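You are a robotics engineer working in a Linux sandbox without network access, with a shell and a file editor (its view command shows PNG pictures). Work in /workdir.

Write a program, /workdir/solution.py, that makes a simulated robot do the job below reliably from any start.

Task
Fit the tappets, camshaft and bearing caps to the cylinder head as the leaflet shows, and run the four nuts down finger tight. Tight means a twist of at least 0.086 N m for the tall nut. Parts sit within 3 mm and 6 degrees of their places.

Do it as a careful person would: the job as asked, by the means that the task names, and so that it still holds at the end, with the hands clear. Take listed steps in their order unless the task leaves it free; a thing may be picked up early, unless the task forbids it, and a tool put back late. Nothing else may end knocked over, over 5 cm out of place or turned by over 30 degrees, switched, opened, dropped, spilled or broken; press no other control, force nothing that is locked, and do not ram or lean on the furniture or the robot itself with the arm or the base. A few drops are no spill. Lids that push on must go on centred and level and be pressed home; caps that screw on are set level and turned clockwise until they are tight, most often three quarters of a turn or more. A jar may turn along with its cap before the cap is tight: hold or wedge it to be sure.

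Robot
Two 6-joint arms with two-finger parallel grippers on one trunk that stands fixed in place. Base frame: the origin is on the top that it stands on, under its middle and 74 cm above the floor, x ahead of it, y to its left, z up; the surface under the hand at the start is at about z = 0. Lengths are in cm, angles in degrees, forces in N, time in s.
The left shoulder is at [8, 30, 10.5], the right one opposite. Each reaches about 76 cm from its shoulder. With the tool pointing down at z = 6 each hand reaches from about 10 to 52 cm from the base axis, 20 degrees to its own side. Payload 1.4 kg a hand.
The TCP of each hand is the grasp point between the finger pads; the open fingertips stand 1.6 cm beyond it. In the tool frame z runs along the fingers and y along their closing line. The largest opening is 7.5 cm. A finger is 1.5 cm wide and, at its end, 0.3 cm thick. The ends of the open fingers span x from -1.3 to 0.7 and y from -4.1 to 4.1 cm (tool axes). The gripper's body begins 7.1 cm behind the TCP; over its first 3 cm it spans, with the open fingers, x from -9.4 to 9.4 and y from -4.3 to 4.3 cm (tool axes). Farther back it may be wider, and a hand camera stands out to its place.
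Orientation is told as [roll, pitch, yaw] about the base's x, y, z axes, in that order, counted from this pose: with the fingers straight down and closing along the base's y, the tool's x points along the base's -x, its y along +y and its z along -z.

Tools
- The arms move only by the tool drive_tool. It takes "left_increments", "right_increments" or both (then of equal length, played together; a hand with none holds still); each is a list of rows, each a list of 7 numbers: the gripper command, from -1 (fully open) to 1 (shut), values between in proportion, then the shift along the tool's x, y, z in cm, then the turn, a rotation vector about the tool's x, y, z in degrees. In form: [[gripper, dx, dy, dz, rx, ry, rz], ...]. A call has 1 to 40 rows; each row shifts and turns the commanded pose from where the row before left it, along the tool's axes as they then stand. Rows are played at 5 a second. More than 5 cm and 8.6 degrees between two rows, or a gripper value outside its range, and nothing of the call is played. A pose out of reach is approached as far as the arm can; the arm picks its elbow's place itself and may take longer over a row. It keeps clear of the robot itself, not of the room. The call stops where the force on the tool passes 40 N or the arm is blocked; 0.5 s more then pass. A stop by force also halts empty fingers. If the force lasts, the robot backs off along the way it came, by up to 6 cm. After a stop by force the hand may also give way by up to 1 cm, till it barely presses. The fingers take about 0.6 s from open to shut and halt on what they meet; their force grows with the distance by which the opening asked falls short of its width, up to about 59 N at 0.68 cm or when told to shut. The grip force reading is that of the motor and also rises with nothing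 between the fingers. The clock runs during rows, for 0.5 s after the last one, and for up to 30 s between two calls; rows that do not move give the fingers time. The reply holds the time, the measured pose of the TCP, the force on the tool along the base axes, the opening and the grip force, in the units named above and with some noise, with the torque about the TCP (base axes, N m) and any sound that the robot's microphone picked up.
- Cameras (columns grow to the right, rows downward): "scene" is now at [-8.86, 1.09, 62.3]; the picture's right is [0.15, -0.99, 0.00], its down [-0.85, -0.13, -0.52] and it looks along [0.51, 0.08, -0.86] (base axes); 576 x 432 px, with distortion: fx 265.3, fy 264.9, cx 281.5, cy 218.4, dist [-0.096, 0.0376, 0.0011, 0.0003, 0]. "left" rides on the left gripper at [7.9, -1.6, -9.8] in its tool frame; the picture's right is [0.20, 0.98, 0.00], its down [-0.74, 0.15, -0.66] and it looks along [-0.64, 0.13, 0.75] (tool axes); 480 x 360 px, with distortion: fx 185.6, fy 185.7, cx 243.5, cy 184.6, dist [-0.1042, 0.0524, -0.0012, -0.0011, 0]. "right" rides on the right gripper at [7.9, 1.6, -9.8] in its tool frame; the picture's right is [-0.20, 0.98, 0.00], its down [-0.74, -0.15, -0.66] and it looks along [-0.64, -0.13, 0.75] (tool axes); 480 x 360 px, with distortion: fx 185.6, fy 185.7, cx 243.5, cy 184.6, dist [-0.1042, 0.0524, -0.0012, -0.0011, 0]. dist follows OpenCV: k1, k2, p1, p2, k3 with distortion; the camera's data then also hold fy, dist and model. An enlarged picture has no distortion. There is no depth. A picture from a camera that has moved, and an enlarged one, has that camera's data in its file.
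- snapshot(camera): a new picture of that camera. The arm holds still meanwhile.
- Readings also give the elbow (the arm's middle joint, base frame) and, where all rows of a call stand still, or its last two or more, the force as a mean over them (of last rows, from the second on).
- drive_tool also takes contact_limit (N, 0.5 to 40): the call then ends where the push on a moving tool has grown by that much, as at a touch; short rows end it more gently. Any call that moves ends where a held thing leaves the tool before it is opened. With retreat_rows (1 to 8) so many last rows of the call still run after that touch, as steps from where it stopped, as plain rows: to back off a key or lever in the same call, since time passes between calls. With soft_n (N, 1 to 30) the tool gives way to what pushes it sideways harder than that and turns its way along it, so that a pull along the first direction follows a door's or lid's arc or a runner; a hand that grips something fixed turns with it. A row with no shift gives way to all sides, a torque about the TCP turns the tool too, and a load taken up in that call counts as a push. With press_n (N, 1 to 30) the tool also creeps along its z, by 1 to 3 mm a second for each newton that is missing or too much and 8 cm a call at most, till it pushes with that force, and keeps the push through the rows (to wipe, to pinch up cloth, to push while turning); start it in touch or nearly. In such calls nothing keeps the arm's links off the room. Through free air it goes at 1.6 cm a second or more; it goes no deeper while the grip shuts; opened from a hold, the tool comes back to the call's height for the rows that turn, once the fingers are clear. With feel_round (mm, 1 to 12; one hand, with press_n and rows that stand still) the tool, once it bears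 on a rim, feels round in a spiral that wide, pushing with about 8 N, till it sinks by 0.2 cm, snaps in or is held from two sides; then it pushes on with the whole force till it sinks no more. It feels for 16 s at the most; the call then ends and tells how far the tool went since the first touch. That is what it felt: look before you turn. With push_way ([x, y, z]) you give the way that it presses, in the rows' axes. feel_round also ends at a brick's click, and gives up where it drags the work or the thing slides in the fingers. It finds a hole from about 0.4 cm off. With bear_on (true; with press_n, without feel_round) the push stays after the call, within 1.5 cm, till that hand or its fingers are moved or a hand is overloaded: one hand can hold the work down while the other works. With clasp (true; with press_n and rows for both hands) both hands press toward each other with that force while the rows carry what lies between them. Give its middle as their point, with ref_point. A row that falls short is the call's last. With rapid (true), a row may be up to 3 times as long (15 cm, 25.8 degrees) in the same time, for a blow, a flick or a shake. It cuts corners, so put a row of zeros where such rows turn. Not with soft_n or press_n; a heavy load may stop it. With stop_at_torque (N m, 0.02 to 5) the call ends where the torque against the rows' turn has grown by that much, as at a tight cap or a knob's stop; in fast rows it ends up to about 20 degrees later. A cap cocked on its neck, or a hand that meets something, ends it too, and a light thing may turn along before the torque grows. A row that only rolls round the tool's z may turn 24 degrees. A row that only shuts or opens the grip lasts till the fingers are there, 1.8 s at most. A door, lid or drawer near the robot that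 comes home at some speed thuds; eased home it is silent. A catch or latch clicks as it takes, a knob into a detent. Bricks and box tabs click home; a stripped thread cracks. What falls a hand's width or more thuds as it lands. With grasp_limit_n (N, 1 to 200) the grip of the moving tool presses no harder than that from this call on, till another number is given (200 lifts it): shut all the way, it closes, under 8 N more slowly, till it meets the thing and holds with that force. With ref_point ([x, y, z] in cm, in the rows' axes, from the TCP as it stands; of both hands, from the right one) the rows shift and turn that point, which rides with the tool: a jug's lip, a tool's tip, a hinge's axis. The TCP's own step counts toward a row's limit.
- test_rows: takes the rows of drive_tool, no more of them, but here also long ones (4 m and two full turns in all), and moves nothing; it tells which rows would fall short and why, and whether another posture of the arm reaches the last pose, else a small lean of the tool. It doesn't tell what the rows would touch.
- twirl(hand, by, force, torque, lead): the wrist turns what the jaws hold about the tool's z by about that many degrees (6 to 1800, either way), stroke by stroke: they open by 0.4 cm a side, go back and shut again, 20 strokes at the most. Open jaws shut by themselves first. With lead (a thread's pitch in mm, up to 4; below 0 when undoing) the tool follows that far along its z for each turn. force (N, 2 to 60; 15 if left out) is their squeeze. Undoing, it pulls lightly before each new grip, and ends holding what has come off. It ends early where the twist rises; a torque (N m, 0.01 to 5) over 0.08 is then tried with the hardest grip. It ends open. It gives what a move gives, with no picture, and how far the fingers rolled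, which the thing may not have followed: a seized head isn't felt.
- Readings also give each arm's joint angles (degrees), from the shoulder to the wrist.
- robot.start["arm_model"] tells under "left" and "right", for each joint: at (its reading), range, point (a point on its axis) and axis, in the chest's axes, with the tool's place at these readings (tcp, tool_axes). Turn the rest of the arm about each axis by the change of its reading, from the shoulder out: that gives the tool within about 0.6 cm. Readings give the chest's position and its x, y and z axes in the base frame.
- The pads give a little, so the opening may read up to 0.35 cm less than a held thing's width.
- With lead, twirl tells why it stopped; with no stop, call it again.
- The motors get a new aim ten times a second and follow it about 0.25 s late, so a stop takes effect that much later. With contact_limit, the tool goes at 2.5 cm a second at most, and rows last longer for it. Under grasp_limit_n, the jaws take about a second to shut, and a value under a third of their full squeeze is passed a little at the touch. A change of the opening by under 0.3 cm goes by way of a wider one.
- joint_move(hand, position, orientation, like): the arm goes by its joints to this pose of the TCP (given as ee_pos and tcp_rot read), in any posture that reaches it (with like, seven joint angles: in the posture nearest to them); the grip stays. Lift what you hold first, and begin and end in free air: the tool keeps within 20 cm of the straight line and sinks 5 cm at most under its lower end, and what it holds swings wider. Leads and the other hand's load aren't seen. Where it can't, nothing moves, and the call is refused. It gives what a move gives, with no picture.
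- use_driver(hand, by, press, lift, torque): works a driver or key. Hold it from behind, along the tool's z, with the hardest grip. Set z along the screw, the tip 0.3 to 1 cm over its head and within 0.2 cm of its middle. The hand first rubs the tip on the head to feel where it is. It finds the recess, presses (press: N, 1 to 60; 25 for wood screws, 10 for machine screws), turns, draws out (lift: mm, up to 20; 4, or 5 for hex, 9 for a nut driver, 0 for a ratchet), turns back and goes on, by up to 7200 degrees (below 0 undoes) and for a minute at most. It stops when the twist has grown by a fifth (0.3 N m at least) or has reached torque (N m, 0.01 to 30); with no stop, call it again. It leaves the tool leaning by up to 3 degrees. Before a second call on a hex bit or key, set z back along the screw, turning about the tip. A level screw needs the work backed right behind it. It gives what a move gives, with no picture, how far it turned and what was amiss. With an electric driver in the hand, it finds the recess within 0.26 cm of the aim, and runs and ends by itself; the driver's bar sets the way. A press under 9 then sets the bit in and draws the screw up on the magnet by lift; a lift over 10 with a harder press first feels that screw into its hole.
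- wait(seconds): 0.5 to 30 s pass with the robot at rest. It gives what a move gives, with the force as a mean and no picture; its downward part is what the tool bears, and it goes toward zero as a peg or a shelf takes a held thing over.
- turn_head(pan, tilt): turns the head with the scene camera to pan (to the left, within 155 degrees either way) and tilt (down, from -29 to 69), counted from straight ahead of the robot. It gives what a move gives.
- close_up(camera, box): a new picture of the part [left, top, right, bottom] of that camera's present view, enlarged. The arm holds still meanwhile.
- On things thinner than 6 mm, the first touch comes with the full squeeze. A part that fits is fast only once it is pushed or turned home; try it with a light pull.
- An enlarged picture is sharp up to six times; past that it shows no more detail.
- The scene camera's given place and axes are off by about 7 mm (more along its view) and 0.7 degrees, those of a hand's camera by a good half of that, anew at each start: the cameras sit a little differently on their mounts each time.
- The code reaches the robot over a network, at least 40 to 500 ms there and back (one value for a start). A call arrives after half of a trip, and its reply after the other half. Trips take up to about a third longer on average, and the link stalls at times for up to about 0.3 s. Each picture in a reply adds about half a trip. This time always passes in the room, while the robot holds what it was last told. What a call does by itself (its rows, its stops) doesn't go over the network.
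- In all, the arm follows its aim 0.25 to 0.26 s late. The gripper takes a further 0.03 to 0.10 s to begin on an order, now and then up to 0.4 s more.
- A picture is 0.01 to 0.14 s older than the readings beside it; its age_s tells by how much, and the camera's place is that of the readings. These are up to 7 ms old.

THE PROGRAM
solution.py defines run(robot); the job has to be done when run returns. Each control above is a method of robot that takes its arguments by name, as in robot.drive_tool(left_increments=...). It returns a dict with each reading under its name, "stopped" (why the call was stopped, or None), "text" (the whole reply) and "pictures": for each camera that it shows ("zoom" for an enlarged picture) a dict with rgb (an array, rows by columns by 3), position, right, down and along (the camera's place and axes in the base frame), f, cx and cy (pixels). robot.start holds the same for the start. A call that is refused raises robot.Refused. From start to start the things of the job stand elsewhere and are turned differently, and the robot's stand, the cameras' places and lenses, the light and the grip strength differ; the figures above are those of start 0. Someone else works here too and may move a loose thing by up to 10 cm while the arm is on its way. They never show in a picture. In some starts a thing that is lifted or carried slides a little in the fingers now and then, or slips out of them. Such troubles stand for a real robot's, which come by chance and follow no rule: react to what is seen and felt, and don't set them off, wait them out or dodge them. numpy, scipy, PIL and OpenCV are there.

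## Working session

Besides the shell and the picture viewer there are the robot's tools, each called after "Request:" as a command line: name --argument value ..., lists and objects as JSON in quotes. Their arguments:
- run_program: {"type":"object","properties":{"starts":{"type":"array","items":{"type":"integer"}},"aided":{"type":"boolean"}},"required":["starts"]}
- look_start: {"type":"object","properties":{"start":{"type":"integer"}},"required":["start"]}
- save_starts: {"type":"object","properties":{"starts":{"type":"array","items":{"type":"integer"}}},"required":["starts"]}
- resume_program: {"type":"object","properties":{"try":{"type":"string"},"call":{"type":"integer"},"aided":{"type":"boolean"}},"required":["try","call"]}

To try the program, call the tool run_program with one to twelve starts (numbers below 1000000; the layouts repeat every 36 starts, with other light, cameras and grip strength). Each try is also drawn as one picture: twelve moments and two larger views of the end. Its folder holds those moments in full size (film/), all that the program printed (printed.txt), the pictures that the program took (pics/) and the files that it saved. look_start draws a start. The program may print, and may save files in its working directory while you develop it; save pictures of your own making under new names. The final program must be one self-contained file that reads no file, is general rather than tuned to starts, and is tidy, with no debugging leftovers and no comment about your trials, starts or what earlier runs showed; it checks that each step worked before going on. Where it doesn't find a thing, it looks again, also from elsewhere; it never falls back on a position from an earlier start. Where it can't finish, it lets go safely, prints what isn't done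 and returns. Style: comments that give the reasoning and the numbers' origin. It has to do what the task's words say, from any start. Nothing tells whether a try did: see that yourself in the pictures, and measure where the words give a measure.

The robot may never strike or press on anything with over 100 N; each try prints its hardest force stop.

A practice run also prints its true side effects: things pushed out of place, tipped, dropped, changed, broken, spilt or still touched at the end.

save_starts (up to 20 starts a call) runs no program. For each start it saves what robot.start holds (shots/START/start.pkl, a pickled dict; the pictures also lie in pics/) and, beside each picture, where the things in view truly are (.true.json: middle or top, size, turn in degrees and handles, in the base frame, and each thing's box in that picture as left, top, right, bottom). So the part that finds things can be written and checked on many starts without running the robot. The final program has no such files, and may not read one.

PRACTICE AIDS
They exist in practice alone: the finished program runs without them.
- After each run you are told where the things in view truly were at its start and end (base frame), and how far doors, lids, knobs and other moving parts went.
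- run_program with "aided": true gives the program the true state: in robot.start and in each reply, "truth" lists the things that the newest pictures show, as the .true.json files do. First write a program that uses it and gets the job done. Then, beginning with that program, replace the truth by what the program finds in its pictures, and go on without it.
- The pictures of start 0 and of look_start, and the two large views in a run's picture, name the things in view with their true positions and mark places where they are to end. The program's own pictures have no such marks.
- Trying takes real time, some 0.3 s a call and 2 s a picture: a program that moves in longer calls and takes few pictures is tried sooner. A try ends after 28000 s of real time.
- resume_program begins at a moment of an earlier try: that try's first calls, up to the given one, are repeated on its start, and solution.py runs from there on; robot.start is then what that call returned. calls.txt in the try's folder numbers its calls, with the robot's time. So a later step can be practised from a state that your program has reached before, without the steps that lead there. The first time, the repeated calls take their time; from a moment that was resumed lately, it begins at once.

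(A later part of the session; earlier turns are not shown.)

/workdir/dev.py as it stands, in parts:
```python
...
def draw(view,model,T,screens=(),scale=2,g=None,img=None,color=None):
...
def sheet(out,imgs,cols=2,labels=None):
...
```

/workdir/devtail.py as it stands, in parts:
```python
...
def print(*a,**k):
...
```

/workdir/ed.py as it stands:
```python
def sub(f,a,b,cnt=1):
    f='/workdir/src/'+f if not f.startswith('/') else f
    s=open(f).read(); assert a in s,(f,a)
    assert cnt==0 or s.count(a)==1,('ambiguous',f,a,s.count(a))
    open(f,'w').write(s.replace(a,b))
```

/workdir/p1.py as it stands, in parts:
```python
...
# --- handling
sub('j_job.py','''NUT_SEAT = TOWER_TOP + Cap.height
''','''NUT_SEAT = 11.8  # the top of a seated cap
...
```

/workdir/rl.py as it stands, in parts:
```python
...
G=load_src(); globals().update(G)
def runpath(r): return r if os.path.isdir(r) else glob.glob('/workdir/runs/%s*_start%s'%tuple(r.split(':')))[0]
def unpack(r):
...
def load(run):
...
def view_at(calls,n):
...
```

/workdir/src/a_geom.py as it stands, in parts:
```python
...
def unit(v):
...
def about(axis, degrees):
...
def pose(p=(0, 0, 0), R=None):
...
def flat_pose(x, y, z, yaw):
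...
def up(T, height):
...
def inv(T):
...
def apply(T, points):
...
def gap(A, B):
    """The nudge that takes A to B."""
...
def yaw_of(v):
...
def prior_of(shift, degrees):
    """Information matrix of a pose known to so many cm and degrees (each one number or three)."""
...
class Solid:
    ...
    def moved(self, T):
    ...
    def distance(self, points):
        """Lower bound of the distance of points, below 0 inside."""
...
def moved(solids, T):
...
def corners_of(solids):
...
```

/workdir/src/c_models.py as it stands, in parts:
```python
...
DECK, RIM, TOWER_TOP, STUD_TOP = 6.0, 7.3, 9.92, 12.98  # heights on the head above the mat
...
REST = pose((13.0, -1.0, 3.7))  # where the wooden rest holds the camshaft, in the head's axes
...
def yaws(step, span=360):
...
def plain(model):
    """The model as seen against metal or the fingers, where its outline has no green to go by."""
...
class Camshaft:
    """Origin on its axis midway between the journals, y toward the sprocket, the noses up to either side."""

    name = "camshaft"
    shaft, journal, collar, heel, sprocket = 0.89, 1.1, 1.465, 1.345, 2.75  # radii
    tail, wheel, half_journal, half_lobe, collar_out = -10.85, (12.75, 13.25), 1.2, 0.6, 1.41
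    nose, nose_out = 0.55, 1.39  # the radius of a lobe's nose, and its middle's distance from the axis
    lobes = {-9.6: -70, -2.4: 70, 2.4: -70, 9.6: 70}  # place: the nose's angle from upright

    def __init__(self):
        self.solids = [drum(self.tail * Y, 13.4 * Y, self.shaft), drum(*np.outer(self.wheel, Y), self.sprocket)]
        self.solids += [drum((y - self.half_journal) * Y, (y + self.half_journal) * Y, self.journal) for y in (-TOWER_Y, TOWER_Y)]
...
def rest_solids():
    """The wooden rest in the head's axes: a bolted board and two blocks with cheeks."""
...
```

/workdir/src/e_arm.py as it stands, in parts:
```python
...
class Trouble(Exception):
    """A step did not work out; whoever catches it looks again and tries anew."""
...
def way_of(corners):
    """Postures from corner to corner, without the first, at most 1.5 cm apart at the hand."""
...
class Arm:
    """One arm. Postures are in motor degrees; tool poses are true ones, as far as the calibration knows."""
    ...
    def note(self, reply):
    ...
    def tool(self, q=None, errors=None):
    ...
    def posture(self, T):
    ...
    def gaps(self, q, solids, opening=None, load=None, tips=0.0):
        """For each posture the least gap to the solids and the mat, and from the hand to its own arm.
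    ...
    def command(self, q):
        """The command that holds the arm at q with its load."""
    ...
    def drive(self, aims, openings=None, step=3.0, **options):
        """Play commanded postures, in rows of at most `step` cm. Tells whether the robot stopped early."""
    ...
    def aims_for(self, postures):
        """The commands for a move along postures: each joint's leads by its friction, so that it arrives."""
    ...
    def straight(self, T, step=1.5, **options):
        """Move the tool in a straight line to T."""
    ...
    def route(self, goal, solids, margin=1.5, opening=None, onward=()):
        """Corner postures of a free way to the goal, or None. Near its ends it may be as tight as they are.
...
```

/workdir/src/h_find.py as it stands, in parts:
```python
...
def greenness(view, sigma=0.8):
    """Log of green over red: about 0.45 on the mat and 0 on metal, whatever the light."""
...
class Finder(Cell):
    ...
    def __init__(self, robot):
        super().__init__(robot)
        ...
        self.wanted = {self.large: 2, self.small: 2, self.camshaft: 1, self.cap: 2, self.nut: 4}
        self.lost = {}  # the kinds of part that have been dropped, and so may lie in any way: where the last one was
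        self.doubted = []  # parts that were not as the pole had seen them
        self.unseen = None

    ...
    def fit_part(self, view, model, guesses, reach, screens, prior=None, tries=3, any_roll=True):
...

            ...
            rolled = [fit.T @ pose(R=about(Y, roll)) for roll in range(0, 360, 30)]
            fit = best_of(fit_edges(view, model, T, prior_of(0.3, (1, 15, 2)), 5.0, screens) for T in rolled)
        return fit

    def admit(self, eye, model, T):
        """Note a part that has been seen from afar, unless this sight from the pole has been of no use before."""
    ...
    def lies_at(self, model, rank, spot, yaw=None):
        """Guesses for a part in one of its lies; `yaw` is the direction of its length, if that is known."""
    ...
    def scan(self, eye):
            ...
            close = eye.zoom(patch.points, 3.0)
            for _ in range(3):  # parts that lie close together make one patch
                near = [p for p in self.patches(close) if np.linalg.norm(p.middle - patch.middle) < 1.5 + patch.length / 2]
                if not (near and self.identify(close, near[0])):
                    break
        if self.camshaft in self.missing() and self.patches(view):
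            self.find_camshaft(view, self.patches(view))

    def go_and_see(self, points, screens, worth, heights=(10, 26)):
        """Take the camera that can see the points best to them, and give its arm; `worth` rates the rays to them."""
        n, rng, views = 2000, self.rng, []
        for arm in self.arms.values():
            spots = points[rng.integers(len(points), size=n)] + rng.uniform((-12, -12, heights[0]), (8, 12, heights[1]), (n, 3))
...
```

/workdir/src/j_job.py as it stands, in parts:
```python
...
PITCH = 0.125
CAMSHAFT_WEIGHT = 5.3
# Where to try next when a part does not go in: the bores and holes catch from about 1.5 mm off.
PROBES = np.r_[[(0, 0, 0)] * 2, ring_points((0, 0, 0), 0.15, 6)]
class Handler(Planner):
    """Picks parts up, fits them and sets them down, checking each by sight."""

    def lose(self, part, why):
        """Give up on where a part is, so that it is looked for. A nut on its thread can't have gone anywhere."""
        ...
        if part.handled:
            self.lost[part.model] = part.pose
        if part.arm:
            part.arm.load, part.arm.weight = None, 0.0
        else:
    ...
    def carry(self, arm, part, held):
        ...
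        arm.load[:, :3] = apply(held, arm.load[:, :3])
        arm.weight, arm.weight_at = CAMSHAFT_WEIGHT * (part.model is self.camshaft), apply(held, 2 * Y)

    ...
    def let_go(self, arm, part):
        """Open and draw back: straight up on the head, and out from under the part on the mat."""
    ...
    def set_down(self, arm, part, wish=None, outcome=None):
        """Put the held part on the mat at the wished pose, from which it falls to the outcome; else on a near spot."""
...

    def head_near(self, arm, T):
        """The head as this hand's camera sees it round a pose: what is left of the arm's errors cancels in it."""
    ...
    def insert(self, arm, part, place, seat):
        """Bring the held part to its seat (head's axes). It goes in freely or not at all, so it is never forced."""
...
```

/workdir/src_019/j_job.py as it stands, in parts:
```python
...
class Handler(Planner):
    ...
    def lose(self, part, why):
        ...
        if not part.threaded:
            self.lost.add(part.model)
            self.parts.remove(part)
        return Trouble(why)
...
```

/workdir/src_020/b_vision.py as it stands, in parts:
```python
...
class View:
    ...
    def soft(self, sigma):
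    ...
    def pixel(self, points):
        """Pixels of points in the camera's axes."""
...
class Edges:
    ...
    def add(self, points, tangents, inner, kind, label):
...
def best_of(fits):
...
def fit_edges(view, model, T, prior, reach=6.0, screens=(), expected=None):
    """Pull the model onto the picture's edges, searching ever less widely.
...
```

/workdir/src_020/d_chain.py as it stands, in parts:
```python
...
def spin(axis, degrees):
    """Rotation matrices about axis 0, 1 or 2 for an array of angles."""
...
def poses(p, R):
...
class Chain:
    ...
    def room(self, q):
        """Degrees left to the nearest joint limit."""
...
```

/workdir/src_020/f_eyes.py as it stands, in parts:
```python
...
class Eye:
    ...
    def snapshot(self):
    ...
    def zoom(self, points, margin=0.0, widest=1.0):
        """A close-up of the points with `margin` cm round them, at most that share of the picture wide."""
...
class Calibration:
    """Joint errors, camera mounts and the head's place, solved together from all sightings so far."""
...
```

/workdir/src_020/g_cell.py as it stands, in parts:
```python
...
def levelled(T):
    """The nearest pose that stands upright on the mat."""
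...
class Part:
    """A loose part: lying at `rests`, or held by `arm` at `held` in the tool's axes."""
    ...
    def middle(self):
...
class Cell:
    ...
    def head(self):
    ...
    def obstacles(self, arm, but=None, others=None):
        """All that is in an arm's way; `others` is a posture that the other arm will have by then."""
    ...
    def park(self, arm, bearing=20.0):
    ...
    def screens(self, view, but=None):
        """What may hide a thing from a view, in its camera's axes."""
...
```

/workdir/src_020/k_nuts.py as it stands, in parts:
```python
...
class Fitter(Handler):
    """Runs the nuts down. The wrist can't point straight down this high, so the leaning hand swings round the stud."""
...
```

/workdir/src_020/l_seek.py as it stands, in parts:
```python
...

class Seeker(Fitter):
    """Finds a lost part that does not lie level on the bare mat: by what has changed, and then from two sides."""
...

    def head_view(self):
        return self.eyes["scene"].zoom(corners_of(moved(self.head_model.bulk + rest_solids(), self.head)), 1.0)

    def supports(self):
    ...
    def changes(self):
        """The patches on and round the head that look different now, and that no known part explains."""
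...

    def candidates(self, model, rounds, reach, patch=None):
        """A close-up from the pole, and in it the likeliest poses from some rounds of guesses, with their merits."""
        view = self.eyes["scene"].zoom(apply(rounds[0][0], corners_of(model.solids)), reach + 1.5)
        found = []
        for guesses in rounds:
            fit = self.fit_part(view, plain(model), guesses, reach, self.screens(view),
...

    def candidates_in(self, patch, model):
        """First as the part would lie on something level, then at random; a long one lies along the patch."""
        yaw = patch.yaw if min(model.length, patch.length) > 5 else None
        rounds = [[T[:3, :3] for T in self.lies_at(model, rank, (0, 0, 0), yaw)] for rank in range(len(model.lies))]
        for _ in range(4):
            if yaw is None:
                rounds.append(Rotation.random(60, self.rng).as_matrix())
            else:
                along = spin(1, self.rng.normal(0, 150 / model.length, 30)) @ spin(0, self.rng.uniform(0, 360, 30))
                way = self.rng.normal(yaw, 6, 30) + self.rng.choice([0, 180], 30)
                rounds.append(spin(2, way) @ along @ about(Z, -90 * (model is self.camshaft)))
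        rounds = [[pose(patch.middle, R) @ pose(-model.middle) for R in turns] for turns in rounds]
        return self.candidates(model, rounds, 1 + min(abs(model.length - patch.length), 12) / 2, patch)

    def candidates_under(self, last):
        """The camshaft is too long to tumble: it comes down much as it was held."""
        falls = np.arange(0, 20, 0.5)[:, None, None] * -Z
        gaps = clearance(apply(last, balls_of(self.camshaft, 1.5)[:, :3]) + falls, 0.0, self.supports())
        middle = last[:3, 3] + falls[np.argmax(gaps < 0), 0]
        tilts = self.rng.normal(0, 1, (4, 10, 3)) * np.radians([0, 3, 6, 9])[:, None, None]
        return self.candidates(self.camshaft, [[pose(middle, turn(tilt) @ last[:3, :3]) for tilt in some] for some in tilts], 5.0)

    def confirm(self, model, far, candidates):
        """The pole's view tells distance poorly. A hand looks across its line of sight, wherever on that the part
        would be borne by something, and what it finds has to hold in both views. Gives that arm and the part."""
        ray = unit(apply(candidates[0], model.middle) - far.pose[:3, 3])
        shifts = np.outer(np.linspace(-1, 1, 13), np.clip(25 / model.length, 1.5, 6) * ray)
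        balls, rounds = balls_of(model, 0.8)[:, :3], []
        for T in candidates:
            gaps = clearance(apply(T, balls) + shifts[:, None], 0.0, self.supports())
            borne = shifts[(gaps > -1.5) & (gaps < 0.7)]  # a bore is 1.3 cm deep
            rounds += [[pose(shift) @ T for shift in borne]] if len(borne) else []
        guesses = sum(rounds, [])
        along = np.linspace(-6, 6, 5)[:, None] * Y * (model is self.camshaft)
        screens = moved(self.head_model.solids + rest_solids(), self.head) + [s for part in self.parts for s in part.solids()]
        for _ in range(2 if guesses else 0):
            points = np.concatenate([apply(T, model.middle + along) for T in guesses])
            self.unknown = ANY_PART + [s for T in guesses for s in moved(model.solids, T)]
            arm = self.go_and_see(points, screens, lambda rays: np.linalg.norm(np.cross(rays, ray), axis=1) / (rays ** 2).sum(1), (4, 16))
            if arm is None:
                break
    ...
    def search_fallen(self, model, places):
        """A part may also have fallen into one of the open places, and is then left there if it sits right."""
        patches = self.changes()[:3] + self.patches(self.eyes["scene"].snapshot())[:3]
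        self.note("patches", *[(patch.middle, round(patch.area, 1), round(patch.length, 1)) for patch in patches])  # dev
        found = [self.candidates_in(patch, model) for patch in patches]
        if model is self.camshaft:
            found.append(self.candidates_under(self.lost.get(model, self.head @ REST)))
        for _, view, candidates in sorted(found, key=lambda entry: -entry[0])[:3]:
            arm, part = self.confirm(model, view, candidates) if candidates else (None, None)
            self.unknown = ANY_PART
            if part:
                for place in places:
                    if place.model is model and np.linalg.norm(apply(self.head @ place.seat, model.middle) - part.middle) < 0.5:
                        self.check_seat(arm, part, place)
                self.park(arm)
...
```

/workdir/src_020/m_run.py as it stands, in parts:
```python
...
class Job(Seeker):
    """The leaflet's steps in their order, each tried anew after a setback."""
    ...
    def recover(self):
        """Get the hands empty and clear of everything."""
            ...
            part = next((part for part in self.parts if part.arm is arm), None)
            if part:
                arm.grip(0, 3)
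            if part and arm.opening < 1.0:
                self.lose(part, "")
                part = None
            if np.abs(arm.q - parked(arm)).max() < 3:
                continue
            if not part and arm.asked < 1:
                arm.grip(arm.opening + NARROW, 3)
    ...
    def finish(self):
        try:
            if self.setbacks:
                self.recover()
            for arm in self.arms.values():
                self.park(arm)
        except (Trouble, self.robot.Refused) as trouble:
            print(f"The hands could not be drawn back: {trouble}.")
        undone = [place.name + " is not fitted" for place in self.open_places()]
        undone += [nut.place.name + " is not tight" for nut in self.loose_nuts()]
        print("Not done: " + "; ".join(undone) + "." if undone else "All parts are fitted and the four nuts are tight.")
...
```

```bash
cd /workdir && cat > /tmp/e.py <<'E'
import sys; sys.path.insert(0,'/workdir')
from ed import sub
s=open('/workdir/src/l_seek.py').read()
a=s.index('    def candidates_in'); b=s.index('    def confirm')
new='''    def candidates_in(self, patch, model):
        """A small part: first as it would lie on something level, then at random; a long one lies along the patch."""
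        yaw = patch.yaw if min(model.length, patch.length) > 5 else None
        rounds = [[T[:3, :3] for T in self.lies_at(model, rank, (0, 0, 0), yaw)] for rank in range(len(model.lies))]
        for _ in range(4):
            if yaw is None:
                rounds.append(Rotation.random(60, self.rng).as_matrix())
            else:
                way = self.rng.normal(yaw, 6, 30) + self.rng.choice([0, 180], 30)
                rounds.append(spin(2, way) @ spin(1, self.rng.normal(0, 18, 30)) @ spin(0, self.rng.uniform(0, 360, 30)))
        rounds = [[pose(patch.middle, R) @ pose(-model.middle) for R in turns] for turns in rounds]
        return self.candidates(model, rounds, 1 + min(abs(model.length - patch.length), 12) / 2, patch)

    def resting_camshafts(self):
        """The camshaft's origins and directions (head's axes) all round the head, each as low as its weight gets."""
        step, model = REST[0, 3] / 20, self.camshaft  # so the grid has a line in the saddles and one in the rest
        grid = np.stack(np.meshgrid(*[np.arange(-70, 71) * step] * 2, indexing="ij"), -1)
        ground = np.zeros(grid.shape[:2])
        for solid in moved(self.supports(), inv(self.head)):
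            if solid.corners[:, 2].max() < STUD_TOP + 1:
                under = solid.distance(np.dstack([grid, ground * 0 + solid.middle[2]])) < 0
                ground[under] = np.maximum(ground[under], solid.corners[:, 2].max())
        ball = model.journal ** 2 - (grid[69:72, 69:72] ** 2).sum(-1)
        ground = grey_dilation(ground, structure=np.sqrt(ball)).astype(np.float32)
        spots, along, slopes = grid[45:108, 36:105].reshape(-1, 2), np.linspace(model.tail, 13, 25), np.arange(-10, 11) / 20
        found = []
        for way in yaws(3)[:, :2, 1]:
            i, j = np.rint((spots[:, None] + np.outer(along, way)) / step + 70).astype(int).transpose(2, 0, 1)
            least = ground[i, j] + (model.sprocket - model.journal) * (along == 13)
            heights = np.array([(least - slope * (along - model.weight_at[1])).max(1) for slope in slopes])
            slope = slopes[heights.argmin(0)]
            found.append(np.c_[spots, heights.min(0) - slope * model.weight_at[1], unit(np.c_[spots * 0 + way, slope])])
        return np.hsplit(np.concatenate(found), 2)

    def camshaft_guesses(self, view):
        """The resting poses in which the camshaft's black and bright stretches show best."""
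        origins, ways = self.resting_camshafts()
        T = inv(view.pose) @ self.head
        pixels = view.pixel(apply(T, origins + Z / 2)[:, None] + (ways @ T[:3, :3].T)[:, None] * STRIPES[:, None])
        u, v = np.clip(np.rint(pixels).astype(int), 0, view.size - 1).transpose(2, 0, 1)
        green, light = greenness(view), np.log(view.soft(0.8).mean(-1) + 12)
        bare = green > np.percentile(green, 90) - 0.15
        contrast = np.diff(light[v, u]) * (-1) ** np.arange(1, len(STRIPES))
        merit = np.clip(contrast, -0.3, 0.7).sum(1) - 0.7 * bare[v, u].sum(1)
        guesses = []
        for _ in range(4):
            best = merit.argmax()
            across = unit(np.cross(ways[best], Z))
            guesses.append(self.head @ pose(origins[best], np.c_[across, ways[best], np.cross(across, ways[best])]))
            self.note("stripes", merit[best], origins[best], ways[best])  # dev
            merit[(np.linalg.norm(origins - origins[best], axis=1) < 2) & (ways @ ways[best] > 0.98)] = -np.inf
        return guesses

'''
open('/workdir/src/l_seek.py','w').write(s[:a]+new+s[b:])
sub('l_seek.py','class Seeker(Fitter):','''# Along the camshaft, bright steel and black shaft take turns at these places.
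STRIPES = np.array([-9.6, -8.1, -6, -3.9, -2.4, 0, 2.4, 3.7, 6, 8.3, 9.6, 11.4])


class Seeker(Fitter):''')
sub('l_seek.py','''        patches = self.changes()[:3] + self.patches(self.eyes["scene"].snapshot())[:3]
        self.note("patches", *[(patch.middle, round(patch.area, 1), round(patch.length, 1)) for patch in patches])  # dev
        found = [self.candidates_in(patch, model) for patch in patches]
        if model is self.camshaft:
            found.append(self.candidates_under(self.lost.get(model, self.head @ REST)))
''','''        if model is self.camshaft:
            guesses = self.camshaft_guesses(self.head_view(9.0))
            found = [self.candidates(model, [[T @ pose(R=about(Y, roll)) for roll in range(0, 360, 45)]], 1.0) for T in guesses]
        else:
            patches = self.changes()[:3] + self.patches(self.eyes["scene"].snapshot())[:3]
            self.note("patches", *[(patch.middle, round(patch.area, 1), round(patch.length, 1)) for patch in patches])  # dev
            found = [self.candidates_in(patch, model) for patch in patches]
        found += [self.candidates(model, [[part.pose]], 0.5) for part in self.doubted if part.model is model]
''')
sub('l_seek.py','''    def head_view(self):
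        return self.eyes["scene"].zoom(corners_of(moved(self.head_model.bulk + rest_solids(), self.head)), 1.0)''','''    def head_view(self, margin=1.0):
        return self.eyes["scene"].zoom(corners_of(moved(self.head_model.bulk + rest_solids(), self.head)), margin)''')
sub('c_models.py','''    name = "camshaft"
''','''    name, weight, weight_at = "camshaft", 5.3, 2 * Y  # newtons
''')
sub('j_job.py','CAMSHAFT_WEIGHT = 5.3\n','')
sub('j_job.py','CAMSHAFT_WEIGHT * (part.model is self.camshaft), apply(held, 2 * Y)','Camshaft.weight * (part.model is self.camshaft), apply(held, Camshaft.weight_at)')
sub('j_job.py','''            self.lost[part.model] = part.pose
''','''            self.lost.add(part.model)
''')
sub('h_find.py','self.lost = {}  # the kinds of part that have been dropped, and so may lie in any way: where the last one was','self.lost = set()  # the kinds of part that have been dropped, and so may lie in any way')
E
python3 /tmp/e.py; cat > t38.py <<'E'
from rl import *
class R:
    def __init__(s,st): s.start=st
def offline(run):
    calls,fits=load(run); c=Seeker(R(unpack(calls[0][2])))
    f=[f for f in fits if f['name']=='Head' and f['score']>0.7][-1]
    c.calibration=Calibration(c.eyes,levelled(f['pose']@f['T'])); c.note=lambda *a,**k:print('  ',*a); c.shown=lambda *a,**k:None
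    return c,calls,fits
if __name__=='__main__':
  imgs=[]
  for run,n in (('019:11',621),('019:11',622),('018:0',186),('018:0',188),('020:13',228),('020:13',218),('019:5',396)):
    c,calls,fits=offline(run)
    if not calls[n][2].get('pictures'): print(run,n,'none'); continue
    v=view_at(calls,n); f=[f for f in fits if f['n']>=n][0]; v.pose=f['pose']
    t=time.time(); g=c.camshaft_guesses(v)
    print(run,n,calls[n][0],'%.1fs'%(time.time()-t),apply(g[0],Y),[(t['centre'],t['yaw'],t['tilt']) for t in calls[n][2]['truth'] if t['name']=='camshaft'])
    imgs.append(draw(v,plain(c.camshaft),inv(v.pose)@g[0],(),0.9,G))
  sheet('v/a.png',imgs,3)
E
python3 t38.py
```

```text
   stripes 6.779964876174927 [-1.3  -2.6   9.74] [-0.76 -0.55  0.33]
   stripes 6.624960994720459 [-3.25 -4.55 13.13] [ 0.75  0.49 -0.45]
   stripes 6.135921001434326 [-1.3  -1.3  10.81] [-0.63 -0.78  0.  ]
   stripes 6.108669662475585 [-1.95 -1.3  12.32] [ 0.15 -0.96 -0.24]
019:11 621 close_up 1.7s [24.01 -2.86 10.07] [([26.0, 0.3, 10.4], -90.0, 173)]
   stripes 7.7 [-1.3  -1.3  12.86] [ 0.2   0.95 -0.24]
   stripes 7.7 [-1.3  -1.3  11.02] [0.05 1.   0.  ]
   stripes 7.533009338378906 [-1.95 -1.3  12.32] [-0.1   0.96  0.24]
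   stripes 7.454008388519287 [-3.25 -1.3  14.08] [0.1  0.99 0.  ]
019:11 622 close_up 1.7s [24.97 -0.05 12.62] [([26.0, 0.3, 10.4], -90.0, 173)]
   stripes 7.642514228820801 [11.05  1.95  4.8 ] [0. 1. 0.]
   stripes 7.359029769897461 [13.    1.95  3.65] [0. 1. 0.]
   stripes 7.328252601623535 [11.05  1.95  4.8 ] [-0. -1.  0.]
   stripes 7.239204216003419 [ 5.2   0.65 11.42] [ 0.41 -0.8  -0.45]
018:0 186 snapshot 1.4s [41.98  8.19  4.8 ] [([44.0, 8.6, 4.1], -90.0, 8)]
   stripes 7.6429290771484375 [11.05  1.95  4.8 ] [0. 1. 0.]
   stripes 7.354482936859131 [13.    1.95  3.65] [0. 1. 0.]
   stripes 7.322409915924072 [11.05  1.95  4.8 ] [-0. -1.  0.]
   stripes 7.242595481872559 [ 5.2   0.65 11.42] [ 0.41 -0.8  -0.45]
018:0 188 snapshot 1.6s [41.98  8.19  4.8 ] [([44.0, 8.6, 4.1], -90.0, 8)]
   stripes 7.071196842193604 [-4.55  3.9  10.81] [-0. -1.  0.]
   stripes 6.406508064270019 [ 8.45 -2.6   2.1 ] [0.05 1.   0.05]
   stripes 5.954074096679688 [ 7.8 -2.6  2.1] [-0.05 -1.    0.05]
   stripes 5.878204917907715 [-4.55  0.   10.81] [-0.05  1.    0.  ]
020:13 228 close_up 1.5s [26.5   8.04 10.81] [([39.3, 3.6, 2.1], -91.0, 138)]
   stripes 5.459862613677979 [-4.55  0.   10.81] [0.05 1.   0.  ]
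   stripes 5.244800281524658 [ 7.8 -2.6  2.1] [0.   1.   0.05]
   stripes 5.104270553588867 [-4.55  3.9  11.58] [ 0.1  -0.96  0.24]
   stripes 5.021235370635987 [-4.55 -0.65 10.81] [ 0.05 -1.    0.  ]
020:13 218 snapshot 1.4s [26.55  6.13 10.81] [([39.3, 3.6, 2.1], -91.0, 138)]
   stripes 6.996965742111207 [11.05 14.3   2.15] [-0.91  0.41  0.05]
   stripes 5.572851657867432 [ 9.1  14.3   5.12] [ 0.9  -0.4  -0.15]
   stripes 5.349031448364258 [10.4  14.3   2.75] [ 0.91 -0.41  0.  ]
   stripes 5.13083610534668 [-4.55  4.55 10.81] [-0. -1.  0.]
019:5 396 snapshot 1.7s [41.14  9.93  2.2 ] [([41.0, 10.8, 2.1], -26.0, 45)]
```

View /workdir/v/a.png

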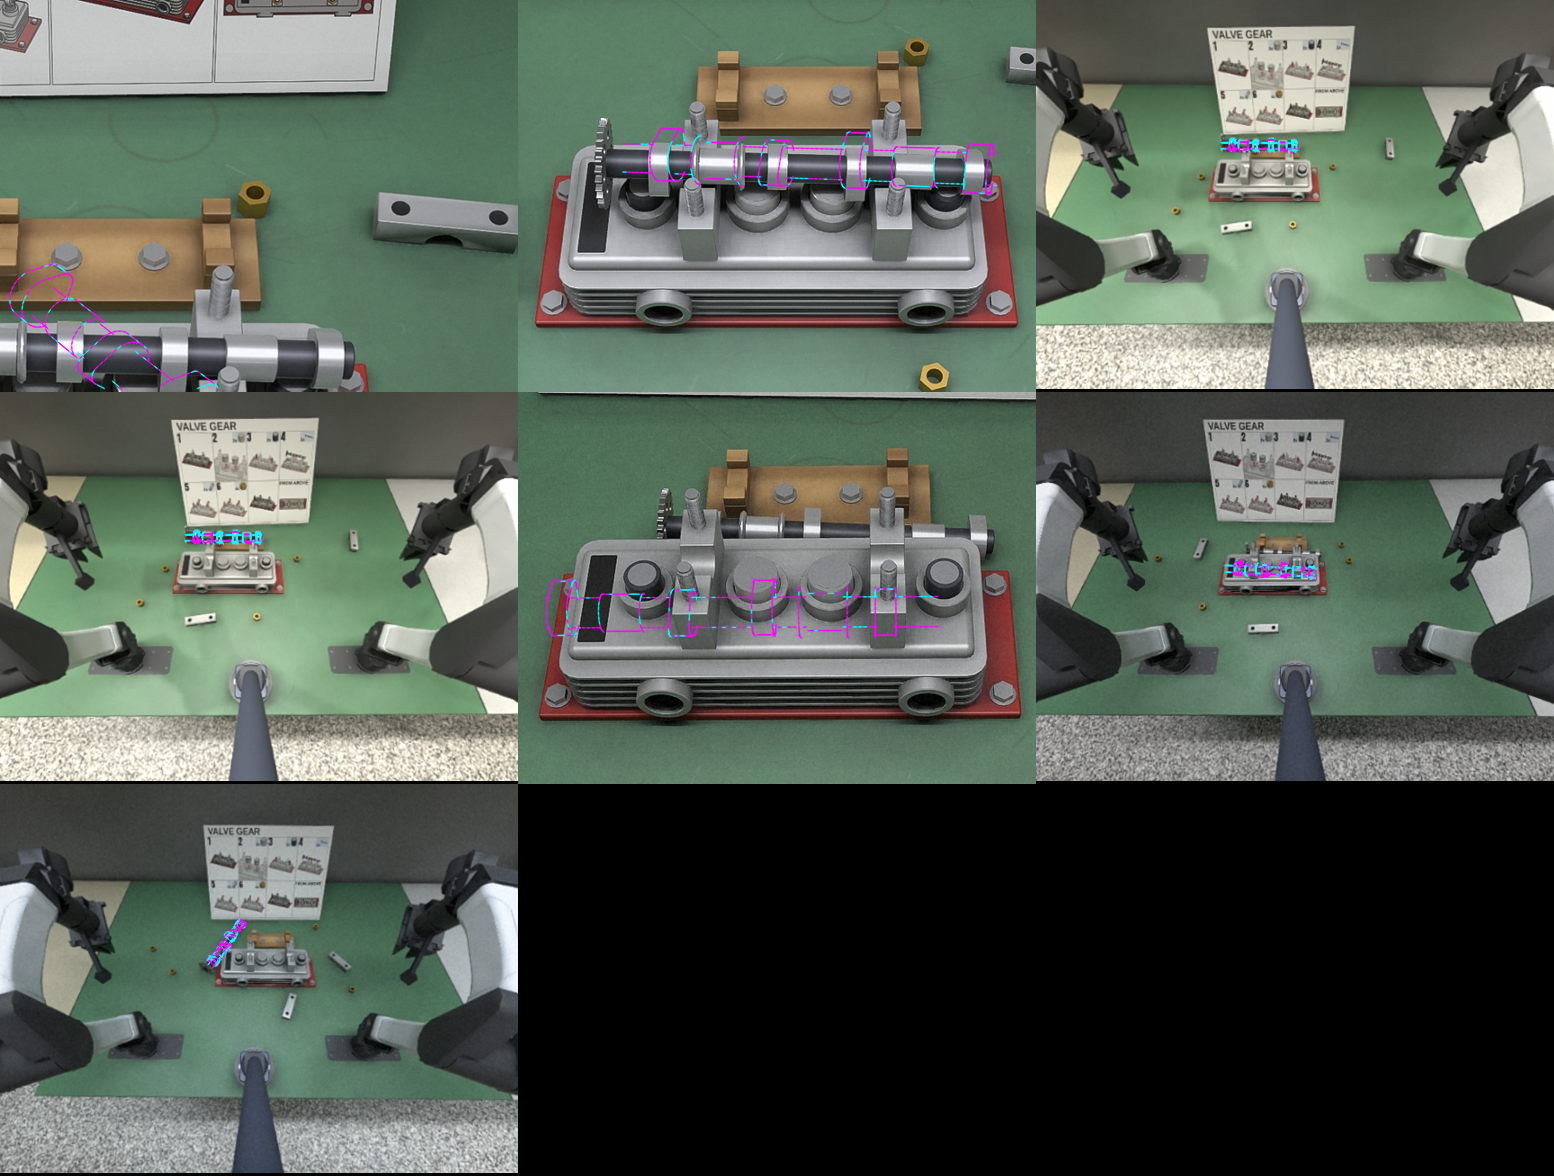

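```bash
cd /workdir && cat > /tmp/e.py <<'E'
import sys; sys.path.insert(0,'/workdir')
from ed import sub
sub('l_seek.py','''    def candidates(self, model, rounds, reach, patch=None):
        """A close-up from the pole, and in it the likeliest poses from some rounds of guesses, with their merits."""
        view = self.eyes["scene"].zoom(apply(rounds[0][0], corners_of(model.solids)), reach + 1.5)
        found = []
''','''    def candidates(self, model, rounds, reach, patch=None, view=None):
        """The best merit that rounds of guesses reach in a close-up from the pole, that view, and the likeliest poses."""
        view = view or self.eyes["scene"].zoom(apply(rounds[0][0], corners_of(model.solids)), reach + 1.5)
        found = []
''')
sub('l_seek.py','''    def camshaft_guesses(self, view):
        """The resting poses in which the camshaft's black and bright stretches show best."""
''','''    def striped_candidates(self, view):
        """The camshaft: from the resting poses in which its black and bright stretches show best."""
''')
sub('l_seek.py','for _ in range(4):\n            best = merit.argmax()','for _ in range(36):\n            best = merit.argmax()')
sub('l_seek.py','''            self.note("stripes", merit[best], origins[best], ways[best])  # dev
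            merit[(np.linalg.norm(origins - origins[best], axis=1) < 2) & (ways @ ways[best] > 0.98)] = -np.inf
        return guesses
''','''            merit[(np.linalg.norm(origins - origins[best], axis=1) < 1.2) & (ways @ ways[best] > 0.99)] = -np.inf
        return self.candidates(self.camshaft, np.split(np.array(guesses), 12), 0.7, view=view)
''')
sub('l_seek.py','''            guesses = self.camshaft_guesses(self.head_view(9.0))
            found = [self.candidates(model, [[T @ pose(R=about(Y, roll)) for roll in range(0, 360, 45)]], 1.0) for T in guesses]
''','''            found = [self.striped_candidates(self.head_view(9.0))]
''')
E
python3 /tmp/e.py; cat > t38.py <<'E'
from rl import *
class R:
    def __init__(s,st): s.start=st
def offline(run):
    calls,fits=load(run); c=Seeker(R(unpack(calls[0][2])))
    f=[f for f in fits if f['name']=='Head' and f['score']>0.7][-1]
    c.calibration=Calibration(c.eyes,levelled(f['pose']@f['T'])); c.note=lambda *a,**k:print('  ',*a)
    c.shown=lambda v,m,fit,s,note='',g=None:print('     ',note,fit.count,apply(v.pose@fit.T,m.middle),'%.0f'%yaw_of((v.pose@fit.T)[:3,1]))
    for m,ys in ((c.large,(-2.4,2.4)),(c.small,(-9.6,9.6))):
        for y in ys: c.parts.append(Part(m,c.head@pose((0,y,6))))
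    return c,calls,fits
if __name__=='__main__':
  imgs=[]
  for run,n in (('019:11',622),('018:0',198),('018:0',187),('020:13',228),('020:13',235),('019:5',397)):
    c,calls,fits=offline(run)
    if not calls[n][2].get('pictures'): print(run,n,'none'); continue
    v=view_at(calls,n); f=[f for f in fits if f['n']>=n][0]; v.pose=f['pose']; v.fingers=[]
    t=time.time(); m,_,g=c.striped_candidates(v)
    print(run,n,calls[n][0],'%.1fs'%(time.time()-t),'%.2f'%m,len(g),g and apply(g[0],Y),[(t['centre'],t['yaw'],t['tilt']) for t in calls[n][2]['truth'] if t['name']=='camshaft'])
    if g: imgs.append(draw(v,plain(c.camshaft),inv(v.pose)@g[0],c.screens(v),0.9,G))
  sheet('v/a.png',imgs,3)
E
python3 t38.py
```

```text
      fallen rank merit 0.89 overlap 1.00 405 [26.09 -0.04 10.38] 90
      fallen rank merit 0.89 overlap 1.00 405 [26.09 -0.04 10.38] 90
      fallen rank merit 0.89 overlap 1.00 405 [26.09 -0.04 10.38] 90
      fallen rank merit 0.57 overlap 1.00 377 [25.44 -0.07 10.21] 95
      fallen rank merit 0.62 overlap 1.00 379 [25.58 -2.05 10.04] -91
      fallen rank merit 0.47 overlap 1.00 392 [24.42  2.03 11.85] -96
      fallen rank merit 0.47 overlap 1.00 412 [25.35  2.52 11.59] -95
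      fallen rank merit 0.83 overlap 1.00 404 [26.08 -2.04 10.29] -90
      fallen rank merit 0.44 overlap 1.00 388 [21.94  5.97 14.67] 82
      fallen rank merit 0.50 overlap 1.00 396 [24.3   1.91 12.  ] -88
      fallen rank merit 0.44 overlap 1.00 414 [22.25 -2.37 11.52] 82
      fallen rank merit 0.46 overlap 1.00 421 [22.94  4.62 13.92] 91
019:11 622 close_up 8.2s 0.89 4 [26.09 -0.04 10.38] [([26.0, 0.3, 10.4], -90.0, 173)]
018:0 198 none
      fallen rank merit 0.45 overlap 1.00 392 [42.6   8.26  3.87] 93
      fallen rank merit 0.86 overlap 1.00 412 [43.92  8.23  3.97] 90
      fallen rank merit 0.86 overlap 1.00 412 [43.92  8.23  3.97] 90
      fallen rank merit 0.78 overlap 1.00 415 [43.93  6.23  3.96] -90
      fallen rank merit 0.41 overlap 1.00 356 [40.77  6.91  6.23] -110
      fallen rank merit 0.78 overlap 1.00 415 [43.93  6.23  3.96] -90
      fallen rank merit 0.41 overlap 1.00 319 [34.75  8.16 12.9 ] -63
      fallen rank merit 0.37 overlap 1.00 358 [39.52  3.93  6.85] 56
      fallen rank merit 0.36 overlap 1.00 375 [38.67  4.41  9.62] 47
      fallen rank merit 0.39 overlap 1.00 319 [39.94  5.12  6.7 ] -124
      fallen rank merit 0.40 overlap 1.00 213 [34.59 -2.47  7.28] -162
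      fallen rank merit 0.52 overlap 1.00 215 [43.83 18.34  3.27] -87
018:0 187 close_up 7.4s 0.86 4 [43.92  8.23  3.97] [([44.0, 8.6, 4.1], -90.0, 8)]
      fallen rank merit 0.84 overlap 1.00 180 [39.39  3.16  1.85] 89
      fallen rank merit 0.72 overlap 1.00 163 [39.26  3.11  1.02] 92
      fallen rank merit 0.42 overlap 1.00 418 [27.05  4.04 11.52] -86
      fallen rank merit 0.57 overlap 1.00 131 [39.68  5.98  0.45] -92
      fallen rank merit 0.48 overlap 1.00 177 [38.28  5.34  3.38] -93
      fallen rank merit 0.52 overlap 1.00 336 [32.8   2.59  9.92] 66
      fallen rank merit 0.46 overlap 1.00 416 [25.98  6.63 11.49] 93
      fallen rank merit 0.45 overlap 1.00 357 [27.28  9.8  13.68] -12
      fallen rank merit 0.48 overlap 1.00 379 [32.4   2.67 10.46] 88
      fallen rank merit 0.44 overlap 1.00 185 [38.98  7.42  2.57] 103
      fallen rank merit 0.46 overlap 1.00 303 [32.85  8.7   9.2 ] 170
      fallen rank merit 0.51 overlap 1.00 165 [37.88  2.8   3.25] 90
020:13 228 close_up 7.7s 0.84 2 [39.39  3.16  1.85] [([39.3, 3.6, 2.1], -91.0, 138)]
      fallen rank merit 0.72 overlap 1.00 161 [39.32  3.12  1.31] 91
      fallen rank merit 0.65 overlap 1.00 164 [38.61  1.14  1.41] -91
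      fallen rank merit 0.55 overlap 1.00 104 [40.57  5.93  0.29] -91
      fallen rank merit 0.68 overlap 1.00 174 [39.09  3.22  1.82] 87
      fallen rank merit 0.47 overlap 1.00 401 [31.08  2.67 12.21] 78
      fallen rank merit 0.48 overlap 1.00 347 [29.8   1.82 13.63] -130
      fallen rank merit 0.54 overlap 1.00 350 [32.91  2.61  9.8 ] 66
      fallen rank merit 0.51 overlap 1.00 107 [36.82  8.28  3.99] -86
      fallen rank merit 0.49 overlap 1.00 333 [32.31  7.06  9.97] 126
      fallen rank merit 0.48 overlap 1.00 330 [32.11  9.29  9.26] 131
      fallen rank merit 0.53 overlap 1.00 180 [38.33  2.98  3.04] 94
      fallen rank merit 0.49 overlap 1.00 285 [39.44  6.15  3.56] 101
020:13 235 close_up 7.6s 0.72 3 [39.32  3.12  1.31] [([39.3, 3.6, 2.1], -91.0, 138)]
      fallen rank merit 0.87 overlap 1.00 377 [41.48 10.68  1.64] 154
      fallen rank merit 0.82 overlap 1.00 387 [43.25  9.81  1.55] -26
      fallen rank merit 0.52 overlap 1.00 78 [ 23.85 -12.46   7.88] -91
      fallen rank merit 0.45 overlap 1.00 340 [28.7   4.34 11.57] 82
      fallen rank merit 0.87 overlap 1.00 378 [41.09 10.61  2.09] 155
      fallen rank merit 0.49 overlap 1.00 376 [35.94 10.5   6.49] -20
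      fallen rank merit 0.45 overlap 1.00 405 [27.21  7.47 10.61] 81
      fallen rank merit 0.46 overlap 1.00 352 [43.83  8.03  2.25] 156
      fallen rank merit 0.45 overlap 1.00 343 [28.54  4.46 10.8 ] 92
      fallen rank merit 0.44 overlap 1.00 263 [51.41  5.28  2.79] 160
      fallen rank merit 0.44 overlap 1.00 306 [30.59  2.79  9.93] -90
      fallen rank merit 0.51 overlap 1.00 404 [39.44 10.86  3.18] -26
019:5 397 close_up 7.7s 0.87 3 [41.48 10.68  1.64] [([41.0, 10.8, 2.1], -26.0, 45)]
```

View /workdir/v/a.png

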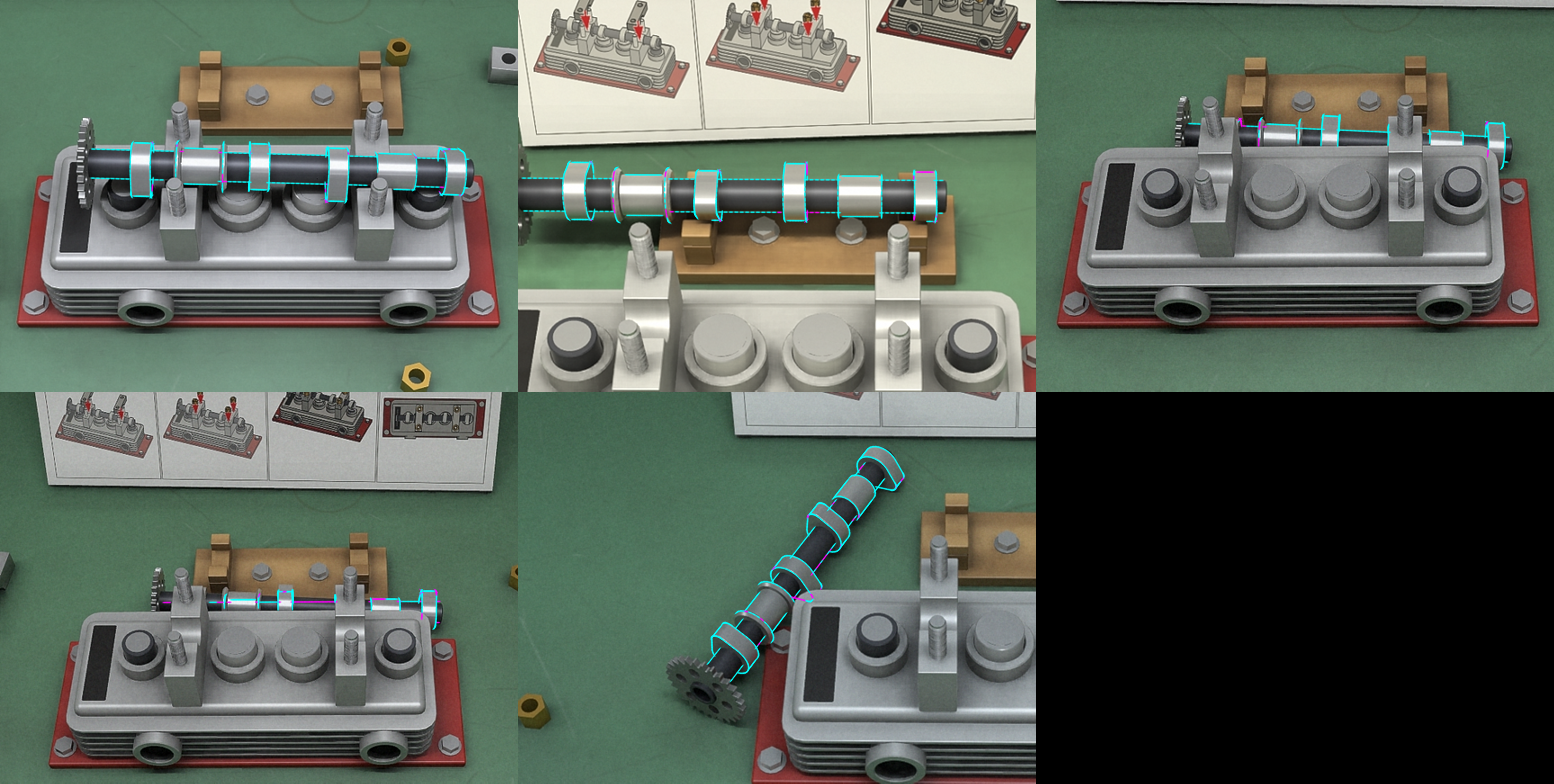

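```bash
cd /workdir && cat > /tmp/e.py <<'E'
import sys; sys.path.insert(0,'/workdir')
from ed import sub
sub('h_find.py','''            fit = best_of(fit_edges(view, model, T, prior_of(0.3, (1, 15, 2)), 5.0, screens) for T in rolled)
''','''            fit = best_of(fit_edges(view, model, T, prior_of(0.3, (1, 15, 2)), 5.0, screens) for T in rolled)
            other = fit_edges(view, model, fit.T @ flat_pose(0, 0, 0, 180), prior_of(0.3, (1, 15, 2)), 5.0, screens)
            fit = other if other.merit > fit.merit + 0.03 else fit  # and only the collars which end is which
''')
sub('j_job.py','''    def head_near(self, arm, T):''','''    def lay_down(self, arm, part):
        """The last resort: let the held part down onto whatever is under it."""
        tools = np.array([up(arm.tool(), -fall) for fall in np.arange(0, 40, 0.2)])
        q = arm.posture(tools)
        q = q[np.logical_and.accumulate(arm.chain.room(q) > 0.5)]
        free = np.logical_and.accumulate(arm.gaps(q, self.obstacles(arm), load=arm.load) > 0)
        arm.straight(tools[max(free.sum() - 1, 0)])
        self.let_go(arm, part)
        self.lose(part)

    def head_near(self, arm, T):''')
sub('j_job.py','def lose(self, part, why):','def lose(self, part, why=""):')
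sub('m_run.py','self.lose(part, "")','self.lose(part)')
sub('m_run.py','''            if part:
                self.set_down(arm, part)
''','''            try:
                if part:
                    self.set_down(arm, part)
            except Trouble:
                if part.arm and part in self.parts and self.setbacks > 4:
                    self.lay_down(arm, part)
                raise
''')
sub('m_run.py','''        try:
            if self.setbacks:
                self.recover()
            for arm in self.arms.values():
                self.park(arm)
        except (Trouble, self.robot.Refused) as trouble:
            print(f"The hands could not be drawn back: {trouble}.")
''','''        for _ in range(3):
            try:
                if self.setbacks:
                    self.recover()
                for arm in self.arms.values():
                    self.park(arm)
                break
            except (Trouble, self.robot.Refused) as trouble:
                print(f"The hands could not be drawn back: {trouble}.")
                self.setbacks += 1
''')
E
python3 /tmp/e.py; cat > inj2.py <<'E'


# ---- dev: open the fingers on the way, to practise finding fallen parts
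import zlib as _z
_ONLY=None; _DROPS=1; _CHANCE=0.6; _SKIP_NUTS=True; _SEED=0
_carry=Handler.carry
def carry(s,arm,part,held):
    if not hasattr(s,'dice'): s.dice=np.random.default_rng(_z.crc32(np.asarray(s.robot.start['pictures']['scene']['rgb']).tobytes())+_SEED); s.tried={}
    if arm.load is None:
        key=sum(bool(p.place) for p in s.parts); n=s.tried.get(key,0)
        arm.fuse=n<_DROPS and s.dice.random()<_CHANCE
        arm.dice=s.dice; arm.what=part.model.name; s.tried[key]=n+1
        if arm.fuse and _DROPS>1: s.setbacks=0; s.doubted=[]
    _carry(s,arm,part,held)
Handler.carry=carry
_travel=Arm.travel
def travel(s,goal,solids,margin=1.5,step=3.5):
    if s.load is None or not getattr(s,'fuse',False): return _travel(s,goal,solids,margin,step)
    s.fuse=False; way=s.route(goal,solids,margin)
    if way is None: raise Trouble('no way')
    q=np.r_[[s.aim],way_of([s.aim,*s.aims_for(way)])]
    T=s.chain.tool(q); d=np.array([gap(a,b) for a,b in zip(T,T[1:])])
    rows=np.r_[0,np.cumsum(np.maximum(np.linalg.norm(d[:,:3],axis=1)/3.3,np.degrees(np.linalg.norm(d[:,3:],axis=1))/8))]
    k=min(s.dice.uniform(1,11),rows[-1]-0.5*s.dice.random()); at=[np.searchsorted(rows,min(r,rows[-1])) for r in np.r_[np.arange(0.9,k,0.9),k,k+1]]
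    load,s.load=s.load,None
    s.drive(list(q[at]),[0]*(len(at)-1)+[s.opening+1.6],step)
    s.aim=s.aim-(s.command(s.q)-s.q); s.weight=0.0
    print('   INJECT drop',s.what,'at',s.tool()[:3,3],'row %.1f of %.1f'%(k,rows[-1]),flush=True)
    s.drive([s.aim]*3,[0]*3); s.load=load
    raise Trouble("a part slipped out of the fingers")
Arm.travel=travel
def run_down(s,nut): nut.tight=True
if _SKIP_NUTS: Fitter.run_down=run_down
_init=Job.__init__
def init(s,robot):
    _init(s,robot)
    if _ONLY: s.places=[p for p in s.places if any(w in p.name for w in _ONLY)]
Job.__init__=init
E
echo "_ONLY=['camshaft']; _DROPS=4; _CHANCE=1.0" > /tmp/mode.py; ./build.sh dev inj2.py /tmp/mode.py
```

```text
2769 solution.py
```

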